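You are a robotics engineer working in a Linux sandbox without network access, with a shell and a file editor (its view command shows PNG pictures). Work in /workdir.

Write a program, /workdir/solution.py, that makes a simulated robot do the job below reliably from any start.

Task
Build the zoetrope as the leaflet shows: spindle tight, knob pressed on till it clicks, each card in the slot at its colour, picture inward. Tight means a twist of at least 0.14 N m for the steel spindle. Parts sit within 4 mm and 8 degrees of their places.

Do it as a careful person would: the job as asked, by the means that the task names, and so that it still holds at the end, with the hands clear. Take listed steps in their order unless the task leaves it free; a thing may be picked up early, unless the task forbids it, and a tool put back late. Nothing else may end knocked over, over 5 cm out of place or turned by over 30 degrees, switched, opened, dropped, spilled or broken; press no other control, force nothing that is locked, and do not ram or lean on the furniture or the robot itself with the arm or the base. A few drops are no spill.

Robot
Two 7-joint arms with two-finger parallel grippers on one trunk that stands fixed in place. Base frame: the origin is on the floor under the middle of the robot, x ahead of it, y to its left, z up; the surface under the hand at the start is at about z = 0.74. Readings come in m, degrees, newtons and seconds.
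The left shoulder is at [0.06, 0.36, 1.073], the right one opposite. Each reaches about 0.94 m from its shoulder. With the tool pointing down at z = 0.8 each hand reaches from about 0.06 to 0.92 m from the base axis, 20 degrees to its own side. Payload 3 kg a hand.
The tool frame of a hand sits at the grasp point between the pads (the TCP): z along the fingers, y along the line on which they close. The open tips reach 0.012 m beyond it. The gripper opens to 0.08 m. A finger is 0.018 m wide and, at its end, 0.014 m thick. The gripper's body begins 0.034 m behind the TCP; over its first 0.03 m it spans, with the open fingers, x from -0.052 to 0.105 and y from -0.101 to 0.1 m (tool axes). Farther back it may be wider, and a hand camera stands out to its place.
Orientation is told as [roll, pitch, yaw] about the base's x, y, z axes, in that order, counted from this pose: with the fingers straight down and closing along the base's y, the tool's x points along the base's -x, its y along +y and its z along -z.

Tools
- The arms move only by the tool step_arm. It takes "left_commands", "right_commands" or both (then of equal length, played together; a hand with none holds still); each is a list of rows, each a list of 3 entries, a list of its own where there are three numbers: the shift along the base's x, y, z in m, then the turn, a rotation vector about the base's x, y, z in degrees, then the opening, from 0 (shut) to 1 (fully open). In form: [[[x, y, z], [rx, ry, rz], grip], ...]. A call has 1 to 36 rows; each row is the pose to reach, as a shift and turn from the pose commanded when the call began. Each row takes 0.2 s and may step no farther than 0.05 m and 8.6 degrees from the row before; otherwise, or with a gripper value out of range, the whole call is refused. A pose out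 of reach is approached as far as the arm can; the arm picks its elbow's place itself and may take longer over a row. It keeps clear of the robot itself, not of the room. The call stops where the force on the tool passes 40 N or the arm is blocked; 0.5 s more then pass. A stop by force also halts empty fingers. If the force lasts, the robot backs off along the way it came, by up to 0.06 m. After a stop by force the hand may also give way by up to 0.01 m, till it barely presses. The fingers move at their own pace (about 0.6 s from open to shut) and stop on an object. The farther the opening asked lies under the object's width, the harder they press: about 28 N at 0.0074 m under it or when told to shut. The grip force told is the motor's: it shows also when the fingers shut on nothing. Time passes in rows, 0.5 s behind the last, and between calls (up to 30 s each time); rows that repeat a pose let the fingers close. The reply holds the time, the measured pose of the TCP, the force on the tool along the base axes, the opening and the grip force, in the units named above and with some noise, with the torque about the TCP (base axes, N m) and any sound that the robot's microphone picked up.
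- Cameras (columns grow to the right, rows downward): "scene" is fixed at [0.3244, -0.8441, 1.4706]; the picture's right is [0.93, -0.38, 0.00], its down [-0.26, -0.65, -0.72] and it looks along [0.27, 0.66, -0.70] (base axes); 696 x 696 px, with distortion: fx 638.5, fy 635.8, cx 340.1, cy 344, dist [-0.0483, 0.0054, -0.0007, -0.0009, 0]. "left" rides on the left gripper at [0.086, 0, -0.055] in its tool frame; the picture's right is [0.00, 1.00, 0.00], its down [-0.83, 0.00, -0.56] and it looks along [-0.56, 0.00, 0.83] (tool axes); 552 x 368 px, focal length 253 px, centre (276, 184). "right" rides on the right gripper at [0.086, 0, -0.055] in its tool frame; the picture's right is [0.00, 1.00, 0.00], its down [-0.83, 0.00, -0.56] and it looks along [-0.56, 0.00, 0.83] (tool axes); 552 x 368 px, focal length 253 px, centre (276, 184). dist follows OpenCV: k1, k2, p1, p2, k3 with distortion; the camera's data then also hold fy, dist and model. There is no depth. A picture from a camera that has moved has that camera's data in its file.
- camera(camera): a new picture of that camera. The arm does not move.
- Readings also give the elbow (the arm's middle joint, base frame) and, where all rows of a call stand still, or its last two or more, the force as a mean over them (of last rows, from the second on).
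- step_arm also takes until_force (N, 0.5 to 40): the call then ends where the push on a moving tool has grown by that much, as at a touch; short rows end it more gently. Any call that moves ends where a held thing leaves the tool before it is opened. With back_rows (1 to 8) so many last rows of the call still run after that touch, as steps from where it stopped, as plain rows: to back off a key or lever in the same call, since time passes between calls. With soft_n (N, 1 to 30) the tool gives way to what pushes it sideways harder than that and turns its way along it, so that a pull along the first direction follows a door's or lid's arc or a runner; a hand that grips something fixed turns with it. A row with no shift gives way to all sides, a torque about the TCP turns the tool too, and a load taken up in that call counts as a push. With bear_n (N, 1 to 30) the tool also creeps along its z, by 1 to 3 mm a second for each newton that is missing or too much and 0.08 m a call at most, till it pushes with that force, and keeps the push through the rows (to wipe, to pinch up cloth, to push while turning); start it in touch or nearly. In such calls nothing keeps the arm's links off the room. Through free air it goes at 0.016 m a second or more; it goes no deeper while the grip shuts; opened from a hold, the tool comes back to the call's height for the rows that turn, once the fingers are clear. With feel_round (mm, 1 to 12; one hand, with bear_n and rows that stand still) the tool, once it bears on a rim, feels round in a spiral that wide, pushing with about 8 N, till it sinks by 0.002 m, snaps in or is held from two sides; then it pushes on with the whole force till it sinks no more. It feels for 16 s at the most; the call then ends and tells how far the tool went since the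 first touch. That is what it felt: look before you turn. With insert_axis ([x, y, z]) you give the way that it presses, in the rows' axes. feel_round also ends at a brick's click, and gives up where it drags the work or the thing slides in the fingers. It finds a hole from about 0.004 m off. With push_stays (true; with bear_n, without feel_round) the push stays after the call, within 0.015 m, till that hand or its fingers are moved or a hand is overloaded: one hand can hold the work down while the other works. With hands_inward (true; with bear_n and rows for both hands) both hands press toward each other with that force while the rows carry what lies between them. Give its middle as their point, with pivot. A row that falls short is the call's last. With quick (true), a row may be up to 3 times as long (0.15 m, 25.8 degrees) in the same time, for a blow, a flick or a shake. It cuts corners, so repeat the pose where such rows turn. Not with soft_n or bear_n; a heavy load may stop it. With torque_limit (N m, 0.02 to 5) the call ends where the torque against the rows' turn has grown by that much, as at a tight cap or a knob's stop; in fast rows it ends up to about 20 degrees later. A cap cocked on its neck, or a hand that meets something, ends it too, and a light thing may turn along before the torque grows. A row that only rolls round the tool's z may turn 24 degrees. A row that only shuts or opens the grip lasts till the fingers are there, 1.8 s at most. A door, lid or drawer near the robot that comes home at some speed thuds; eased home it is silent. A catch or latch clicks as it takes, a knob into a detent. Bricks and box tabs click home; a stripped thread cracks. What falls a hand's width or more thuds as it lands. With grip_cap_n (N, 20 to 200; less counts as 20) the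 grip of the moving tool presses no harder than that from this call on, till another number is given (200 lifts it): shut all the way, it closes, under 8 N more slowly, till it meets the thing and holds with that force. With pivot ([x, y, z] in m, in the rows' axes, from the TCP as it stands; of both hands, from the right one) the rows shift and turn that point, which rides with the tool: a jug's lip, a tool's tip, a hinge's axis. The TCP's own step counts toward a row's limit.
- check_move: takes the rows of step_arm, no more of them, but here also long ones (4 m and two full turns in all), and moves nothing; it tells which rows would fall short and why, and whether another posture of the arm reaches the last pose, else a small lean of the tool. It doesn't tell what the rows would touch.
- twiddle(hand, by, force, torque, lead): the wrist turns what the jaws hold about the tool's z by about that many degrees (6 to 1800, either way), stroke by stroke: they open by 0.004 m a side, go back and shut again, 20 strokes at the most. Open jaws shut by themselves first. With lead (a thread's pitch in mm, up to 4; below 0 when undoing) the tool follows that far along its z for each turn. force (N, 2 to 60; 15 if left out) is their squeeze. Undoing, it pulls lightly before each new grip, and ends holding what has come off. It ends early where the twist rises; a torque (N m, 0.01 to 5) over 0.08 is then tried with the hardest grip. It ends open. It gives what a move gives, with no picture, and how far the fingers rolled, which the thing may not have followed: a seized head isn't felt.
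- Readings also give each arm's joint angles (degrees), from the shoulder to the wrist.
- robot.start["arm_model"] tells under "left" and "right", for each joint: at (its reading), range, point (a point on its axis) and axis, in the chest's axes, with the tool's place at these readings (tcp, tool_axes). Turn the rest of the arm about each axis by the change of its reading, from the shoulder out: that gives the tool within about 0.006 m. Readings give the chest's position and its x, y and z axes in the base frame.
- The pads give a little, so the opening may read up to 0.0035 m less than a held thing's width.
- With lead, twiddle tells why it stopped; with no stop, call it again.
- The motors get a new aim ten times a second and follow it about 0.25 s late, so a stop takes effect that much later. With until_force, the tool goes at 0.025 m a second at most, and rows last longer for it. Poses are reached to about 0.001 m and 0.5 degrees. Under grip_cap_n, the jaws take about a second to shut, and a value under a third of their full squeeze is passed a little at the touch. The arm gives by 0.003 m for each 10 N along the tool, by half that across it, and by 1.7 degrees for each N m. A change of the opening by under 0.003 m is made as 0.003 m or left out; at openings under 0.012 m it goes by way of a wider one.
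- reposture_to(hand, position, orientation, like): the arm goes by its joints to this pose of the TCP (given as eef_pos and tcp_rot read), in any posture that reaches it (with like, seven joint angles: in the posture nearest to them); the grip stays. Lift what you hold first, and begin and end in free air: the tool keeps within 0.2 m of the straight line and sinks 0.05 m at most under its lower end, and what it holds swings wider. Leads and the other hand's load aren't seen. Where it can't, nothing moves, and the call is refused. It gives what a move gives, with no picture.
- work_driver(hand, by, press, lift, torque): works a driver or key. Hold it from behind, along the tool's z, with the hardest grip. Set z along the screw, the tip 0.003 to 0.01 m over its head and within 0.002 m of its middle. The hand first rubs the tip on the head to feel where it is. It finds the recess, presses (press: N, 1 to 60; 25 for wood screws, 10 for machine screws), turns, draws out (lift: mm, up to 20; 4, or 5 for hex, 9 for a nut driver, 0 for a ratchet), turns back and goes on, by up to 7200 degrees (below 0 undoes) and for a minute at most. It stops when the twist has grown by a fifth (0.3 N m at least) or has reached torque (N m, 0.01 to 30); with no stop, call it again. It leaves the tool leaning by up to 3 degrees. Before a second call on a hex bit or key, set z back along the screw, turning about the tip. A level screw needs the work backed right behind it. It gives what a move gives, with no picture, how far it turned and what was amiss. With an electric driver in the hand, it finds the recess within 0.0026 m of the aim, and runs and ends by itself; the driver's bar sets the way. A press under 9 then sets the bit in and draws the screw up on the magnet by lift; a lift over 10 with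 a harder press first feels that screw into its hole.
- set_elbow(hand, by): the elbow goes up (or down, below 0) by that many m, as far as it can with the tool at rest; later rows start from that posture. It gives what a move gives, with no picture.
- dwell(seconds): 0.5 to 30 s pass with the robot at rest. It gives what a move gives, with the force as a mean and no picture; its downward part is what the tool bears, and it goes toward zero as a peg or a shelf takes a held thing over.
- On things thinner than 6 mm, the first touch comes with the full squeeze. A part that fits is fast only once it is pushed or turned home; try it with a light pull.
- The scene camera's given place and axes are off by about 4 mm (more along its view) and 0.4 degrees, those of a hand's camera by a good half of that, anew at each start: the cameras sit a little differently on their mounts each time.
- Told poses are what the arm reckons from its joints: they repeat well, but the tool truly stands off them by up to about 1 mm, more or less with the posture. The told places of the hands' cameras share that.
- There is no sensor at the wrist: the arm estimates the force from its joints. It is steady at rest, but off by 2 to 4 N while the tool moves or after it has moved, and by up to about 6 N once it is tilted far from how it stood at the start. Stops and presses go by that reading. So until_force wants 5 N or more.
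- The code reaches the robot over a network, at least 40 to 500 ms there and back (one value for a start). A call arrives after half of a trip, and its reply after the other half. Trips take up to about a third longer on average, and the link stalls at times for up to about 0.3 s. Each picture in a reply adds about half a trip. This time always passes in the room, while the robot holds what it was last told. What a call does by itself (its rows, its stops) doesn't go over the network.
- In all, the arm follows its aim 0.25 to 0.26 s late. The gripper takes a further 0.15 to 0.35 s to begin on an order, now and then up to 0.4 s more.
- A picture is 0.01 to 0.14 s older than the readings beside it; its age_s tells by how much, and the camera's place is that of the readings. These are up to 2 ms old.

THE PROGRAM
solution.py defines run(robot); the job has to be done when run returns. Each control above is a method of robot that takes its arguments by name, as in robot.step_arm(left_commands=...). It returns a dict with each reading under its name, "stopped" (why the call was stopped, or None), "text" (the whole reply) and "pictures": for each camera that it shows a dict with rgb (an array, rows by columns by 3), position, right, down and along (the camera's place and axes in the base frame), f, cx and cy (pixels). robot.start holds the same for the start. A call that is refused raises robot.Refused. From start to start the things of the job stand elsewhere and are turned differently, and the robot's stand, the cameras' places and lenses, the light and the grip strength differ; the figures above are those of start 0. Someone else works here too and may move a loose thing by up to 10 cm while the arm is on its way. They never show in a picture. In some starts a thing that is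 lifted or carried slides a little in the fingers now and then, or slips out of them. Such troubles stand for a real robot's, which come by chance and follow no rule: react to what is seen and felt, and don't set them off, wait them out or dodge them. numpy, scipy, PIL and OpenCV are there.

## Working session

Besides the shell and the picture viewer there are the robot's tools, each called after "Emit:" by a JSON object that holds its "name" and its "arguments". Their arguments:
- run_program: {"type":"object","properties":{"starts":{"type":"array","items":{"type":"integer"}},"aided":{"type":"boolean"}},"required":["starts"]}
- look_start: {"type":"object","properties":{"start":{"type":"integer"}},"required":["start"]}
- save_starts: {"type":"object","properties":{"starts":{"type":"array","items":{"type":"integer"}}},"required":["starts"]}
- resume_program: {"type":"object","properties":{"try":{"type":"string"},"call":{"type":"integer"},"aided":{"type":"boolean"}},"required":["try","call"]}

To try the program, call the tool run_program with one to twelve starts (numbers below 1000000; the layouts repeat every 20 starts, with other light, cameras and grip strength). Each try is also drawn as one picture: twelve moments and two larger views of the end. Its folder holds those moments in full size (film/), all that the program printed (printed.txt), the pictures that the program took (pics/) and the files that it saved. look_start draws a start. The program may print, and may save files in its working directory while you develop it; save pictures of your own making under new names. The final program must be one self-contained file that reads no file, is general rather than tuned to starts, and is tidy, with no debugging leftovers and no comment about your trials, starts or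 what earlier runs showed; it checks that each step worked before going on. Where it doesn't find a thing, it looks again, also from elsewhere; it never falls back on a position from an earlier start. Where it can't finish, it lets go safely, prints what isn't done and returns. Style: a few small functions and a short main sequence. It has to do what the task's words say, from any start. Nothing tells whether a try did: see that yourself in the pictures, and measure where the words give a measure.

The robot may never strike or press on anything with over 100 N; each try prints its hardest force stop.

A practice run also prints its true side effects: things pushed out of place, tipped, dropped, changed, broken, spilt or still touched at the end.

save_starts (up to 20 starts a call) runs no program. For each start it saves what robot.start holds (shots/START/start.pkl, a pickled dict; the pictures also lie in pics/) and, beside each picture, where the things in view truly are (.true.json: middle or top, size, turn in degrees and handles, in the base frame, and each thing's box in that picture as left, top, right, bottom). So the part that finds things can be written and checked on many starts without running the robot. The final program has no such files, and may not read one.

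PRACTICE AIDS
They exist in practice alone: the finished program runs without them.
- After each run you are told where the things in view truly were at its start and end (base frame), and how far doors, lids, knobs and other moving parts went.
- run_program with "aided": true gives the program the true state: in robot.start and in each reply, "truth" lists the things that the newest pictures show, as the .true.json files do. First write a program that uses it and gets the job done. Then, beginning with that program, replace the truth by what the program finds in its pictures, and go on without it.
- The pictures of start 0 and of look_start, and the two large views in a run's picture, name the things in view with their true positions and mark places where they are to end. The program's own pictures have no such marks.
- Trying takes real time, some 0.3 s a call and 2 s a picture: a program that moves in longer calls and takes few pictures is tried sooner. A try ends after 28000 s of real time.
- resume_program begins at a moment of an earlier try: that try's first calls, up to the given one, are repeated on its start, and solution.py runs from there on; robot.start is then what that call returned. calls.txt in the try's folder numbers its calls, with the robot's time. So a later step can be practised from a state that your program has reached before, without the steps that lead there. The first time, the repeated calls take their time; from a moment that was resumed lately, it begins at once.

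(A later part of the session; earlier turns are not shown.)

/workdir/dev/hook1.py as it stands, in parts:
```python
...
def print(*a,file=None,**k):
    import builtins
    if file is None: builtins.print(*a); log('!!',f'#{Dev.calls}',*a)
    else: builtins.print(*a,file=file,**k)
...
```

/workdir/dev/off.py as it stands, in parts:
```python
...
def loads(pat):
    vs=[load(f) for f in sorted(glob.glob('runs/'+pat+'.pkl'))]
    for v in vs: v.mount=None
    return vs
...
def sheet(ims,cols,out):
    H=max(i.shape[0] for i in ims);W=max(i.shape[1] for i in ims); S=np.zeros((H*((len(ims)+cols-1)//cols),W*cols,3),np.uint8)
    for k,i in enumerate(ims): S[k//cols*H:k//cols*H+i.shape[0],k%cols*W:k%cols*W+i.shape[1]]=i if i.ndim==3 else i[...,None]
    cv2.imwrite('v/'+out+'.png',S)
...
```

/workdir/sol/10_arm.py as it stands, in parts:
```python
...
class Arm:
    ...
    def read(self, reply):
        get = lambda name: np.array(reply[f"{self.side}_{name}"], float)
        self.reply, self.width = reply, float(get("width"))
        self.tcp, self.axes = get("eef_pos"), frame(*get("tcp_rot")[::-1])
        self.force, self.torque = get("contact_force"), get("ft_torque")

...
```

```bash
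cd /workdir; cat runs/019_start8/log.txt | cut -c1-260; ls runs/019_start8 | head -80
```

```text
== survey #0 t0 real0
   #13 p5 survey_parts foot [0.6364 0.0641 0.74  ] ax[0. 0. 1.] s0.81 err[1.4 0.1 0. ] tilt0
      dish [ 0.7318 -0.3771  0.758 ] ax[0. 0. 1.] s0.77 err[ 1.8 -1.1  0. ] tilt0
      spindle [ 0.5225 -0.2449  0.765 ] ax[0. 0. 1.] s0.72 err[ 0.5 -0.9  0. ] tilt0 [0.22, 0.2, 0.18, 0.17, 0.16]
      ring [ 0.503  -0.1953  0.763 ] ax[0. 0. 1.] s0.79 err[-0.  -1.3  0. ] tilt0 [0.37, 0.18, 0.18, 0.17, 0.11]
      knob [ 0.5312 -0.3556  0.767 ] ax[0. 0. 1.] s0.78 [0.25, 0.21, 0.14, 0.11, 0.11]
   #22 p9 survey_cards red[0.55 0.43]0.79 blue[0.54 0.36]0.78 teal[0.66 0.27]0.77 green[0.61 0.42]0.77 black[0.67 0.34]0.77 white[0.53 0.29]0.76 brown[0.6  0.35]0.75 purple[0.68 0.41]0.75 pink[0.72 0.26]0.74 orange[0.59 0.28]0.74 yellow[0.73 0.33]0.71 grey[0.7
== foot #22 t35.4 real63
== right camera #22 t35.4 real63
   #35 p15 calibrate foot [0.6356 0.0636 0.74  ] ax[0. 0. 1.] s0.85 err[ 0.6 -0.4  0. ] tilt0 [ 0.7 -0.9  1.4] [-0.08 -0.02 -0.12]
== left camera #35 t57.7 real93
   #49 p21 calibrate foot [0.6355 0.0648 0.74  ] ax[0. 0. 1.] s0.85 err[0.5 0.8 0. ] tilt0 [ 2.1 -1.  -0.8] [-0.4  -0.07  0.12]
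== spindle #49 t80.4 real137
   #55 p23 inspect spindle [ 0.5225 -0.2437  0.765 ] ax[0. 0. 1.] s0.65 err[0.5 0.3 0. ] tilt0
   #60 p24 shut_on spindle [ 0.5226 -0.2438  0.765 ] ax[0. 0. 1.] s0.68 err[0.6 0.2 0. ] tilt0 w0.0076 ang[0. 0. 0.] held[-0.2 -0.  36.4]
   #64 p25 regard err[-0.1 -0.2 -0.2] tilt0 -> spindle [0.6355 0.0654 0.8319] ax[0.02 0.03 1.  ] s0.55 err[0.9 1.1 1.9] tilt0 d [ 0.8  0.  -2.1] pitch 2.0
   #64 p25 watch_base foot [0.6355 0.0637 0.74  ] ax[0. 0. 1.] s0.68 err[ 0.5 -0.3  0. ] tilt0
   #67 p25 lower spindle [0.6361 0.0651 0.7907] ax[0. 0. 1.] s0.00 err[1.1 1.1 1.7] tilt0 above4.2 F[1.7 4.3 0.1]
   #69 p25 stroke spindle [0.635  0.0654 0.7894] ax[-0.01 -0.    1.  ] s0.00 err[-0.1  1.4  1.4] tilt0 F[ 0.3  1.3 10.4] T0.15
== screwing #70 t125.7 real214
   #74 p26 watch_base foot [0.6354 0.0637 0.74  ] ax[0. 0. 1.] s0.55 err[ 0.4 -0.3  0. ] tilt0
   #76 p26 shut_on spindle [0.6354 0.0637 0.789 ] ax[0. 0. 1.] s0.66 err[ 0.4 -0.3  1. ] tilt0 w0.0076 ang[236.   0.   0.] held[-0.3  0.  36.4]
   #78 p26 stroke spindle [0.6355 0.0632 0.7879] ax[-0.    0.01  1.  ] s0.00 err[-0.5 -0.6  0.9] tilt0 F[-2.7 -4.5 10. ] T0.15
   #83 p27 watch_base foot [0.6356 0.0637 0.74  ] ax[0. 0. 1.] s0.57 err[-0.4 -0.3  0. ] tilt0
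   #85 p27 shut_on spindle [0.6356 0.0637 0.7878] ax[0. 0. 1.] s0.66 err[-0.4 -0.3  0.8] tilt0 w0.0074 ang[236.   0.   0.] held[ 0.2  0.  36.1]
   #87 p27 stroke spindle [0.6356 0.0638 0.7868] ax[-0. -0.  1.] s0.00 err[-0.5 -0.2  0.8] tilt0 F[-6.  -0.4 11. ] T0.13
   #92 p28 watch_base foot [0.6359 0.064  0.74  ] ax[0. 0. 1.] s0.56 err[-0.1 -0.   0. ] tilt0
   #94 p28 shut_on spindle [0.6359 0.064  0.7866] ax[0. 0. 1.] s0.66 err[-0.1 -0.   0.6] tilt0 w0.0076 ang[236.   0.   0.] held[-0.2  0.  36.8]
   #96 p28 stroke spindle [0.6359 0.0643 0.7855] ax[-0. -0.  1.] s0.00 err[-0.1  0.3  1.5] tilt0 F[-3.6 -4.5 12.2] T0.09
   #101 p29 watch_base foot [0.6359 0.0642 0.74  ] ax[0. 0. 1.] s0.56 err[-0.1  0.2  0. ] tilt0
   #103 p29 shut_on spindle [0.6359 0.0642 0.7857] ax[0. 0. 1.] s0.66 err[-0.1  0.2  0.7] tilt0 w0.0074 ang[236.   0.   0.] held[ 0.2 -0.  36.4]
   #105 p29 stroke spindle [0.6358 0.0639 0.7842] ax[-0.01  0.01  1.  ] s0.00 err[-0.3  0.   1.2] tilt0 F[-4.7 -2.3 10.4] T0.09
   #110 p30 watch_base foot [0.636 0.064 0.74 ] ax[0. 0. 1.] s0.55 err[ 0. -0.  0.] tilt0
   #112 p30 shut_on spindle [0.636  0.064  0.7848] ax[0. 0. 1.] s0.67 err[ 0.  -0.   1.8] tilt0 w0.0076 ang[236.   0.   0.] held[ 0.1  0.  36.1]
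   #114 p30 stroke spindle [0.6363 0.064  0.7838] ax[ 0. -0.  1.] s0.00 err[0.3 0.  1.8] tilt0 F[-3.8 -0.7 11.6] T0.04
   #119 p31 watch_base foot [0.6362 0.064  0.74  ] ax[0. 0. 1.] s0.53 err[ 0.2 -0.   0. ] tilt0
   #121 p31 shut_on spindle [0.6362 0.064  0.7836] ax[0. 0. 1.] s0.65 err[ 0.2 -0.   1.6] tilt0 w0.0076 ang[236.   0.   0.] held[ 0.2  0.  36.2]
   #123 p31 stroke spindle [0.6363 0.0636 0.7823] ax[ 0. -0.  1.] s0.00 err[ 0.4 -0.5  1.3] tilt0 F[-3.7 -6.1 11. ] T0.14
   #128 p32 watch_base foot [0.6363 0.064  0.74  ] ax[0. 0. 1.] s0.53 err[0.3 0.  0. ] tilt0
   #130 p32 shut_on spindle [0.6363 0.064  0.783 ] ax[0. 0. 1.] s0.64 err[0.3 0.  2. ] tilt0 w0.0076 ang[236.   0.   0.] held[-0.9  0.  36.1]
   #132 p32 stroke spindle [0.6368 0.0625 0.7789] ax[0. 0. 1.] s0.00 err[ 0.8 -1.5 -2.1] tilt0 F[-3.5 -4.6 11.5] T0.25
   #137 p33 watch_base foot [0.6362 0.0641 0.74  ] ax[0. 0. 1.] s0.54 err[0.2 0.1 0. ] tilt0
   #139 p33 shut_on spindle [0.6362 0.0641 0.783 ] ax[0. 0. 1.] s0.61 err[0.2 0.1 2. ] tilt0 w0.0074 ang[236.   0.   0.] held[ 0.1 -0.  36.2]
   #141 p33 stroke spindle [0.6367 0.0635 0.7785] ax[-0. -0.  1.] s0.00 err[ 0.6 -0.5 -2.5] tilt0 F[-2.2 -2.5 11.9] T0.13
   #146 p34 watch_base foot [0.6364 0.0642 0.74  ] ax[0. 0. 1.] s0.53 err[0.4 0.2 0. ] tilt0
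   #148 p34 shut_on spindle [0.6364 0.0642 0.7827] ax[0. 0. 1.] s0.60 err[0.4 0.2 1.7] tilt0 w0.0074 ang[236.   0.   0.] held[-0.5  0.  36.1]
   #150 p34 stroke spindle [0.6375 0.0615 0.7783] ax[-0. -0.  1.] s0.00 err[ 0.4 -2.6 -2.7] tilt0 F[-6.6 -7.7 12.2] T0.24
   #155 p35 watch_base foot [0.6366 0.0646 0.74  ] ax[0. 0. 1.] s0.53 err[0.6 0.6 0. ] tilt0
   #157 p35 shut_on spindle [0.6366 0.0646 0.7827] ax[0. 0. 1.] s0.62 err[0.6 0.6 1.7] tilt0 w0.0076 ang[236.   0.   0.] held[-0.  -0.  36.1]
   #159 p35 stroke spindle [0.6372 0.0627 0.778 ] ax[0. 0. 1.] s0.00 err[ 0.2 -2.2 -3. ] tilt0 F[-6.6 -8.  12.3] T0.24
   #164 p36 watch_base foot [0.6366 0.0644 0.74  ] ax[0. 0. 1.] s0.53 err[-0.4  0.4  0. ] tilt0
   #166 p36 shut_on spindle [0.6366 0.0644 0.7827] ax[0. 0. 1.] s0.62 err[ 0.6 -0.6  1.7] tilt0 w0.0076 ang[236.   0.   0.] held[ 0.2  0.  36.4]
   #168 p36 stroke spindle [0.6369 0.0632 0.7782] ax[-0.  0.  1.] s0.00 err[-0.2 -1.7 -2.8] tilt0 F[-3.1 -5.8 11.3] T0.14
   #173 p37 watch_base foot [0.6365 0.0645 0.74  ] ax[0. 0. 1.] s0.53 err[-0.5 -0.5  0. ] tilt0
   #175 p37 shut_on spindle [0.6365 0.0645 0.7827] ax[0. 0. 1.] s0.62 err[-0.5 -0.5  1.7] tilt0 w0.0076 ang[236.   0.   0.] held[ 0.1  0.  36.3]
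   #177 p37 stroke spindle [0.6369 0.0641 0.7777] ax[-0. -0.  1.] s0.00 err[-0.2 -0.9 -3.3] tilt0 F[-4.7 -4.3 11. ] T0.17
   #182 p38 watch_base foot [0.6366 0.0646 0.74  ] ax[0. 0. 1.] s0.53 err[-0.4 -0.4  0. ] tilt0
   #184 p38 shut_on spindle [0.6366 0.0646 0.783 ] ax[0. 0. 1.] s0.61 err[-0.4 -0.4  2. ] tilt0 w0.0076 ang[236.   0.   0.] held[ 0.3 -0.  36.1]
   #186 p38 stroke spindle [0.6367 0.0644 0.7787] ax[-0.  0.  1.] s0.00 err[-0.4 -0.5 -2.3] tilt0 F[-5.6 -6.1 12.2] T0.14
   #191 p39 watch_base foot [0.6366 0.0648 0.74  ] ax[0. 0. 1.] s0.54 err[-0.4 -0.2  0. ] tilt0
   #193 p39 shut_on spindle [0.6366 0.0648 0.783 ] ax[0. 0. 1.] s0.61 err[ 0.6 -0.2  2. ] tilt0 w0.0076 ang[236.   0.   0.] held[-0.6  0.  35.8]
   #195 p39 stroke spindle [0.6369 0.0636 0.7784] ax[-0.  0.  1.] s0.00 err[-0.2 -1.3 -2.6] tilt0 F[-3.  -5.9 10.7] T0.14
!! #196 screwing: the spindle does not screw down
   #201 p40 watch_base foot [0.6364 0.0648 0.74  ] ax[0. 0. 1.] s0.58 err[-0.6 -0.2  0. ] tilt0
   #203 p40 shut_on spindle [0.6364 0.0648 0.7833] ax[0. 0. 1.] s0.63 err[-0.6 -0.2  2.3] tilt0 w0.0076 ang[236.   0.   0.] held[ 0.5 -0.  35.3]
   #205 p40 stroke spindle [0.6369 0.0642 0.7791] ax[-0.   -0.01  1.  ] s0.00 err[-0.1 -0.9 -1.9] tilt0 F[-3.9 -6.3 10.7] T0.16
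   #210 p41 watch_base foot [0.6365 0.0648 0.74  ] ax[0. 0. 1.] s0.53 err[-0.5 -0.2  0. ] tilt0
   #212 p41 shut_on spindle [0.6365 0.0648 0.7827] ax[0. 0. 1.] s0.61 err[-0.5 -0.2  1.7] tilt0 w0.0076 ang[236.   0.   0.] held[ 0.1 -0.  36.2]
   #214 p41 stroke spindle [0.6369 0.0647 0.7778] ax[-0.   -0.01  1.  ] s0.00 err[-0.2 -0.5 -3.2] tilt0 F[-2.8 -3.6 11.7] T0.14
   #219 p42 watch_base foot [0.6366 0.0649 0.74  ] ax[0. 0. 1.] s0.54 err[-0.4 -0.1  0. ] tilt0
   #221 p42 shut_on spindle [0.6366 0.0649 0.7827] ax[0. 0. 1.] s0.61 err[-0.4 -0.1  1.7] tilt0 w0.0076 ang[236.   0.   0.] held[-0.2 -0.  35.8]
   #223 p42 stroke spindle [0.6369 0.0641 0.7781] ax[-0.  0.  1.] s0.00 err[ 0.8 -0.9 -2.9] tilt0 F[-3.6 -4.8 11.7] T0.11
   #228 p43 watch_base foot [0.6366 0.0651 0.74  ] ax[0. 0. 1.] s0.54 err[0.6 0.1 0. ] tilt0
   #230 p43 shut_on spindle [0.6366 0.0651 0.7827] ax[0. 0. 1.] s0.61 err[0.6 0.1 1.7] tilt0 w0.0076 ang[236.   0.   0.] held[-0.   0.  36.7]
   #232 p43 stroke spindle [0.6368 0.0641 0.7781] ax[-0.  0.  1.] s0.00 err[-0.3 -0.8 -2.9] tilt0 F[-3.5 -4.8 10.3] T0.21
   #237 p44 watch_base foot [0.6366 0.0652 0.74  ] ax[0. 0. 1.] s0.54 err[-0.4  0.2  0. ] tilt0
   #239 p44 shut_on spindle [0.6366 0.0652 0.783 ] ax[0. 0. 1.] s0.62 err[-0.4  0.2  2. ] tilt0 w0.0076 ang[236.   0.   0.] held[ 0.2 -0.  36.1]
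   #241 p44 stroke spindle [0.637  0.0643 0.7787] ax[ 0. -0.  1.] s0.00 err[ 0.  -0.7 -2.3] tilt0 F[-3.4 -5.9 11.6] T0.23
   #246 p45 watch_base foot [0.6367 0.0654 0.74  ] ax[0. 0. 1.] s0.53 err[-0.3  0.4  0. ] tilt0
   #248 p45 shut_on spindle [0.6367 0.0654 0.7827] ax[0. 0. 1.] s0.62 err[-0.3  0.4  1.7] tilt0 w0.0076 ang[236.   0.   0.] held[ 0.2  0.  35.9]
   #250 p45 stroke spindle [0.6367 0.0647 0.7783] ax[-0.01  0.    1.  ] s0.00 err[-0.5 -1.3 -2.7] tilt0 F[-3.1 -6.2 11.4] T0.2
   #255 p46 watch_base foot [0.6367 0.0656 0.74  ] ax[0. 0. 1.] s0.53 err[-0.3 -0.4  0. ] tilt0
   #257 p46 shut_on spindle [0.6367 0.0656 0.7827] ax[0. 0. 1.] s0.62 err[-0.3  0.6  1.7] tilt0 w0.0076 ang[236.   0.   0.] held[-0.  -0.  35.9]
   #259 p46 stroke spindle [0.6376 0.0634 0.7793] ax[ 0. -0.  1.] s0.00 err[ 0.6 -2.6 -1.7] tilt0 F[-6.3 -7.2 12.7] T0.25
   #264 p47 watch_base foot [0.6368 0.0658 0.74  ] ax[0. 0. 1.] s0.54 err[-0.2 -0.2  0. ] tilt0
   #266 p47 shut_on spindle [0.6368 0.0658 0.7827] ax[0. 0. 1.] s0.63 err[-0.2 -0.2  1.7] tilt0 w0.0076 ang[236.   0.   0.] held[-0.1 -0.  35.9]
   #268 p47 stroke spindle [0.6372 0.0658 0.7781] ax[-0.  0.  1.] s0.00 err[ 0.1 -0.1 -2.9] tilt0 F[-2.8 -1.4  9.1] T0.09
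   #273 p48 watch_base foot [0.6369 0.0657 0.74  ] ax[0. 0. 1.] s0.52 err[-0.1 -0.3  0. ] tilt0
   #275 p48 shut_on spindle [0.6369 0.0657 0.7827] ax[0. 0. 1.] s0.62 err[-0.1 -0.3  1.7] tilt0 w0.0074 ang[236.   0.   0.] held[ 0.2 -0.  36.1]
   #277 p48 stroke spindle [0.6373 0.0652 0.7784] ax[-0.   -0.01  1.  ] s0.00 err[ 0.3 -0.9 -2.6] tilt0 F[-4.3 -5.8 13.3] T0.36
   #282 p49 watch_base foot [0.6371 0.0662 0.74  ] ax[0. 0. 1.] s0.54 err[0.1 0.2 0. ] tilt0
   #284 p49 shut_on spindle [0.6371 0.0662 0.783 ] ax[0. 0. 1.] s0.59 err[0.1 0.2 2. ] tilt0 w0.0074 ang[236.   0.   0.] held[ 0.  -0.  36.5]
   #286 p49 stroke spindle [0.6376 0.0654 0.7786] ax[-0.    0.01  1.  ] s0.00 err[ 0.6 -0.5 -2.4] tilt0 F[-5.1 -4.2 10.8] T0.19
   #291 p50 watch_base foot [0.6374 0.0665 0.74  ] ax[0. 0. 1.] s0.53 err[0.4 0.5 0. ] tilt0
   #293 p50 shut_on spindle [0.6374 0.0665 0.783 ] ax[0. 0. 1.] s0.62 err[0.4 0.5 2. ] tilt0 w0.0074 ang[236.   0.   0.] held[ 0.2  0.  35.6]
   #295 p50 stroke spindle [0.6378 0.0656 0.7787] ax[-0. -0.  1.] s0.00 err[ 0.8 -1.5 -2.3] tilt0 F[-4.9 -4.9 11.2] T0.21
   #300 p51 watch_base foot [0.6375 0.0671 0.74  ] ax[0. 0. 1.] s0.53 err[0.5 0.1 0. ] tilt0
   #302 p51 shut_on spindle [0.6375 0.0671 0.7827] ax[0. 0. 1.] s0.61 err[0.5 0.1 1.7] tilt0 w0.0074 ang[236.   0.   0.] held[ 0.6  0.  36. ]
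   #304 p51 stroke spindle [0.6375 0.0673 0.7786] ax[-0.01  0.    1.  ] s0.00 err[ 0.4  0.4 -2.4] tilt0 F[-2.4 -3.8 10.5] T0.25
   #309 p52 watch_base foot [0.6375 0.0667 0.74  ] ax[0. 0. 1.] s0.53 err[ 0.5 -0.3  0. ] tilt0
   #311 p52 shut_on spindle [0.6375 0.0667 0.7827] ax[0. 0. 1.] s0.61 err[ 0.5 -0.3  1.7] tilt0 w0.0074 ang[236.   0.   0.] held[-0.4  0.  35.7]
   #313 p52 stroke spindle [0.6379 0.0653 0.7788] ax[-0.    0.01  1.  ] s0.00 err[ 0.8 -1.6 -2.2] tilt0 F[-4.9 -4.5 10.5] T0.2
   #318 p53 watch_base foot [0.6375 0.0672 0.74  ] ax[0. 0. 1.] s0.54 err[0.5 0.2 0. ] tilt0
   #320 p53 shut_on spindle [0.6375 0.0672 0.7827] ax[0. 0. 1.] s0.60 err[0.5 0.2 1.7] tilt0 w0.0076 ang[236.   0.   0.] held[ 0.3  0.  36.7]
   #322 p53 stroke spindle [0.6376 0.0667 0.7787] ax[-0.01  0.    1.  ] s0.00 err[ 0.4 -0.3 -2.3] tilt0 F[-1.7 -3.9 11. ] T0.31
!! #323 screwing: the spindle does not screw down
   #328 p54 watch_base foot [0.6374 0.0672 0.74  ] ax[0. 0. 1.] s0.58 err[0.4 0.2 0. ] tilt0
   #330 p54 shut_on spindle [0.6374 0.0672 0.7827] ax[0. 0. 1.] s0.63 err[0.4 0.2 1.7] tilt0 w0.0076 ang[236.   0.   0.] held[-0.2  0.  35.7]
   #332 p54 stroke spindle [0.6378 0.0665 0.7784] ax[-0.  0.  1.] s0.00 err[ 0.7 -0.5 -2.6] tilt0 F[-3.9 -6.7 13.1] T0.21
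== tightening #334 t559.7 real804
   #337 p55 watch_base foot [0.6374 0.067  0.74  ] ax[0. 0. 1.] s0.65 err[ 0.4 -0.   0. ] tilt0
== ring #348 t595.4 real851
   #353 p57 inspect ring [ 0.5033 -0.1935  0.763 ] ax[0. 0. 1.] s0.76 err[0.3 0.5 0. ] tilt0
   #358 p58 shut_on ring [ 0.5036 -0.194   0.763 ] ax[0. 0. 1.] s0.80 err[ 0.6 -0.   0. ] tilt0 w0.0228 ang[0. 0. 0.] held[ 0.1 -0.   8.6]
   #361 p59 regard err[1.  0.1 0.1] tilt0 -> ring [0.6375 0.0667 0.8709] ax[-0.02 -0.01  1.  ] s0.68 err[ 0.5 -0.3  0.9] tilt0 d [ 0.6  0.  -0.8] pitch 0.8
   #361 p59 watch_base foot [0.6373 0.067  0.74  ] ax[0. 0. 1.] s0.61 err[0.3 0.  0. ] tilt0
   #364 p59 lower ring [0.6373 0.0671 0.801 ] ax[-0.01  0.01  1.  ] s0.00 err[0.3 0.1 1. ] tilt1 above-0.3 F[2.3 1.4 2.1]
   #367 p60 watch_base foot [0.6375 0.0671 0.74  ] ax[0. 0. 1.] s0.58 err[0.5 0.1 0. ] tilt0
== dish #367 t626.5 real898
   #371 p62 inspect dish [ 0.7309 -0.3757  0.758 ] ax[0. 0. 1.] s0.83 err[0.9 0.3 0. ] tilt0
   #376 p63 shut_on dish [ 0.731  -0.3758  0.758 ] ax[0. 0. 1.] s0.87 err[1.  0.2 0. ] tilt0 w0.0292 ang[0. 0. 0.] held[ 0.  -0.  21.9]
   #379 p64 regard err[ 0.5 -0.1  0.1] tilt0 -> dish [0.6368 0.0664 0.8809] ax[-0.  0.  1.] s0.61 err[-0.2 -0.6  0.9] tilt0 d [ 0.9  0.  -0.8] pitch 0.1
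!! #381 dish: the foot is out of sight
Traceback (most recent call last):
  File "solution.py", line 1205, in run
    try: _run(Spy(robot))
         ~~~~^^^^^^^^^^^^
  File "solution.py", line 1128, in run
    if all(attempt(bench, *step) for step in steps):
       ~~~^^^^^^^^^^^^^^^^^^^^^^^^^^^^^^^^^^^^^^^^^
  File "solution.py", line 1128, in <genexpr>
    if all(attempt(bench, *step) for step in steps):
           ~~~~~~~^^^^^^^^^^^^^^
  File "solution.py", line 1193, in attempt
    r=_attempt(bench,name,*a)
  File "solution.py", line 1113, in attempt
    step(bench, *args)
    ~~~~^^^^^^^^^^^^^^
  File "solution.py", line 1024, in fit_dish
    arm = fetch(bench, DISH)
  File "solution.py", line 874, in fetch
    return bench.use(arm)
           ~~~~~~~~~^^^^^
  File "solution.py", line 584, in use
    idle.park()
    ~~~~~~~~~^^
  File "solution.py", line 141, in park
    self.go(np.array([0.42, -0.4 * self.sign, 1.02]), [0], over=1.0)
    ~~~~~~~^^^^^^^^^^^^^^^^^^^^^^^^^^^^^^^^^^^^^^^^^^^^^^^^^^^^^^^^^
  File "solution.py", line 131, in go
    self.free(pos, ang, gap)
    ~~~~~~~~~^^^^^^^^^^^^^^^
  File "solution.py", line 120, in free
    self.move(pos, ang, gap, step, turn, hold=1)
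    ~~~~~~~~~^^^^^^^^^^^^^^^^^^^^^^^^^^^^^^^^^^^
  File "solution.py", line 110, in move
    return self.plan(pos, ang, gap, step, turn, hold).play(**options)
           ~~~~~~~~~~~~~~~~~~~~~~~~~~~~~~~~~~~~~~~~~~~~~~~^^^^^^^^^^^
  File "solution.py", line 96, in play
    self.read(self.robot.step_arm(**{self.side + "_commands": rows}, **options))
              ~~~~~~~~~~~~~~~~~~~^^^^^^^^^^^^^^^^^^^^^^^^^^^^^^^^^^^^^^^^^^^^^^
  File "solution.py", line 1148, in g
    r=f(**k); Dev.calls+=1
Refused: row 1 steps farther than a row can; nothing moved

calls.txt
film
film.png
log.txt
p000_right_sweep.pkl
p001_right_sweep.pkl
p002_right_sweep.pkl
p003_right_sweep.pkl
p004_right_sweep.pkl
p005_right_sweep.pkl
p006_left_sweep.pkl
p007_left_sweep.pkl
p008_left_sweep.pkl
p009_left_sweep.pkl
p010_right_calibrate.pkl
p011_right_calibrate.pkl
p012_right_calibrate.pkl
p013_right_calibrate.pkl
p014_right_calibrate.pkl
p015_right_calibrate.pkl
p016_left_calibrate.pkl
p017_left_calibrate.pkl
p018_left_calibrate.pkl
p019_left_calibrate.pkl
p020_left_calibrate.pkl
p021_left_calibrate.pkl
p022_right_inspect.pkl
p023_right_inspect.pkl
p024_right_pick.pkl
p025_right_over_base.pkl
p026_right_screw_spindle.pkl
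p027_right_screw_spindle.pkl
p028_right_screw_spindle.pkl
p029_right_screw_spindle.pkl
p030_right_screw_spindle.pkl
p031_right_screw_spindle.pkl
p032_right_screw_spindle.pkl
p033_right_screw_spindle.pkl
p034_right_screw_spindle.pkl
p035_right_screw_spindle.pkl
p036_right_screw_spindle.pkl
p037_right_screw_spindle.pkl
p038_right_screw_spindle.pkl
p039_right_screw_spindle.pkl
p040_right_screw_spindle.pkl
p041_right_screw_spindle.pkl
p042_right_screw_spindle.pkl
p043_right_screw_spindle.pkl
p044_right_screw_spindle.pkl
p045_right_screw_spindle.pkl
p046_right_screw_spindle.pkl
p047_right_screw_spindle.pkl
p048_right_screw_spindle.pkl
p049_right_screw_spindle.pkl
p050_right_screw_spindle.pkl
p051_right_screw_spindle.pkl
p052_right_screw_spindle.pkl
p053_right_screw_spindle.pkl
p054_right_screw_spindle.pkl
p055_right_tighten_spindle.pkl
p056_right_inspect.pkl
p057_right_inspect.pkl
p058_right_pick.pkl
p059_right_over_base.pkl
p060_right_seated.pkl
p061_right_inspect.pkl
p062_right_inspect.pkl
p063_right_pick.pkl
p064_right_fit_dish.pkl
p065_left_fit_dish.pkl
pics
printed.txt
solution.py
```

View /workdir/runs/019_start8/film.png

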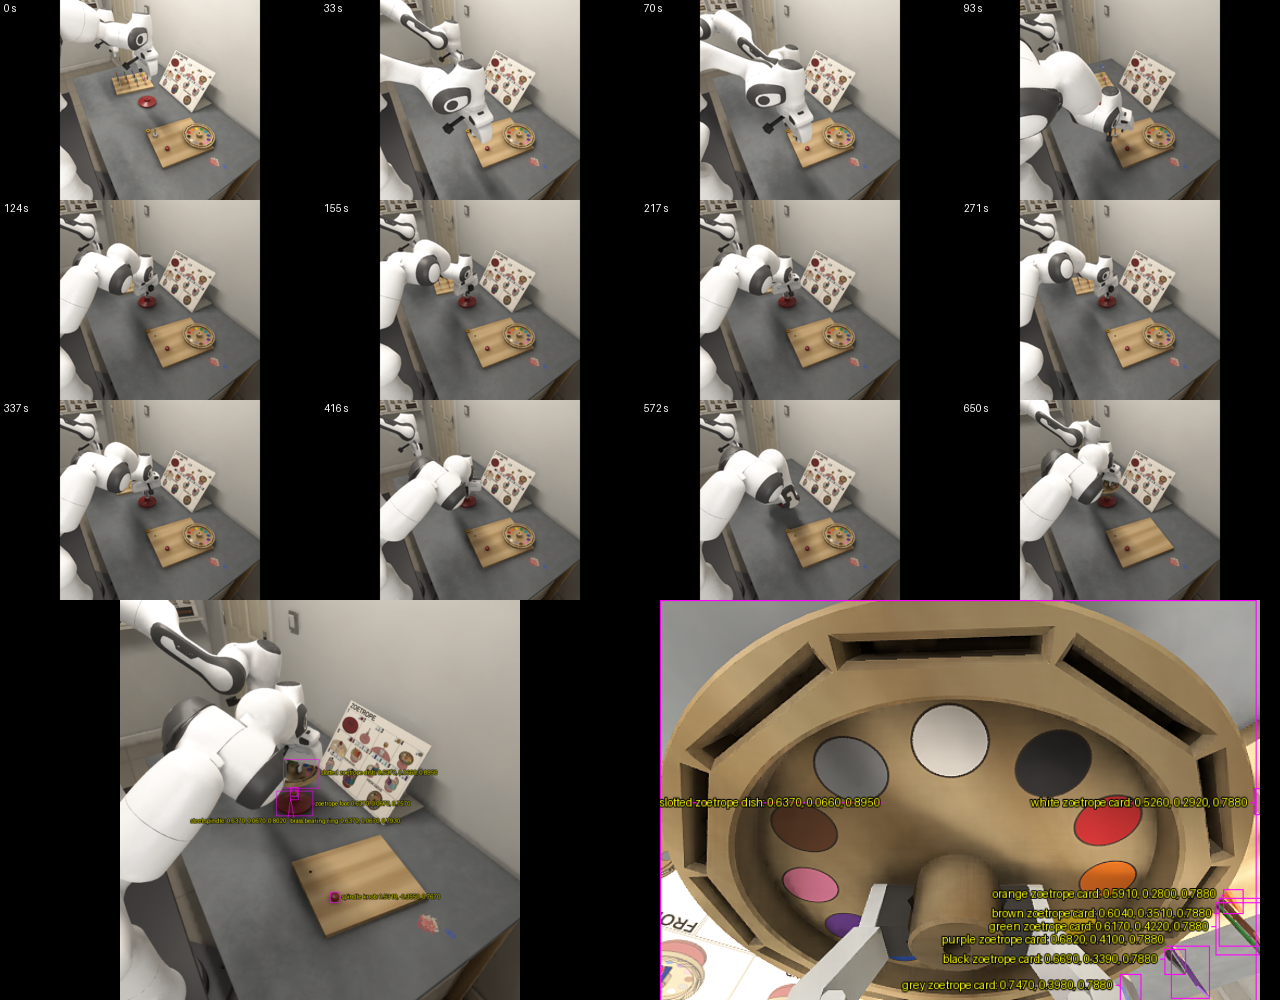

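```bash
cd /workdir; tail -6 runs/019_start8/calls.txt | cut -c1-400; cat > /tmp/a.py <<'E'
exec(open('/workdir/dev/off.py').read())
vs=loads('019_start8/p0*')
V={int(v.name[1:4]):v for v in vs}
v=V[65]; print(v.d['read'])
ims=[np.ascontiguousarray(V[k].rgb[...,::-1]) for k in (65,25,33,59)]
sheet(ims,2,'a')
E
python /tmp/a.py
```

```text
376 641.7 s step_arm
377 643.5 s step_arm
378 647.4 s step_arm
379 647.5 s camera
380 650.0 s step_arm
381 650.1 s camera
{'stopped': None, 't': 650.0, 'left_eef_pos': [0.5615, 0.1832, 1.0072], 'left_tcp_rot': [-0.1, 16.3, -51.9], 'left_contact_force': [-1.4, -1.3, 0.8], 'left_ft_torque': [0.32, -0.1, 0.05], 'left_width': 0.0798, 'left_grasp_force': 0.1, 'left_joint angles': [-28.5, 14.9, 53.8, 114.0, -19.8, 73.3, -17.5], 'left_elbow': [0.205, 0.3629, 1.366], 'left hand out of reach, approached as far as the arm can': 'row 9 (row 9: the arm would meet the other arm; short by 0.032 m and 7.0 degrees)', 'right_eef_pos': [0.6375, 0.0669, 0.9021], 'right_tcp_rot': [-0.1, 0.0, 36.2], 'right_contact_force': [0.7, -0.5, -1.1], 'right_ft_torque': [0.06, -0.01, 0.07], 'right_width': 0.0292, 'right_grasp_force': 45.0, 'right_joint angles': [3.1, 51.1, 45.9, 82.4, -39.0, 62.9, 20.0], 'right_elbow': [0.338, -0.2851, 1.2269], "left joints allow a turn about the tool's z of": [40.0, 0.0], 'chest position': [-0.0001, -0.0, 1.0731], 'chest axes': [[1.0, -0.0001, 0.0001], [0.0001, 1.0, 0.0], [-0.0001, 0.0, 1.0]]}
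```

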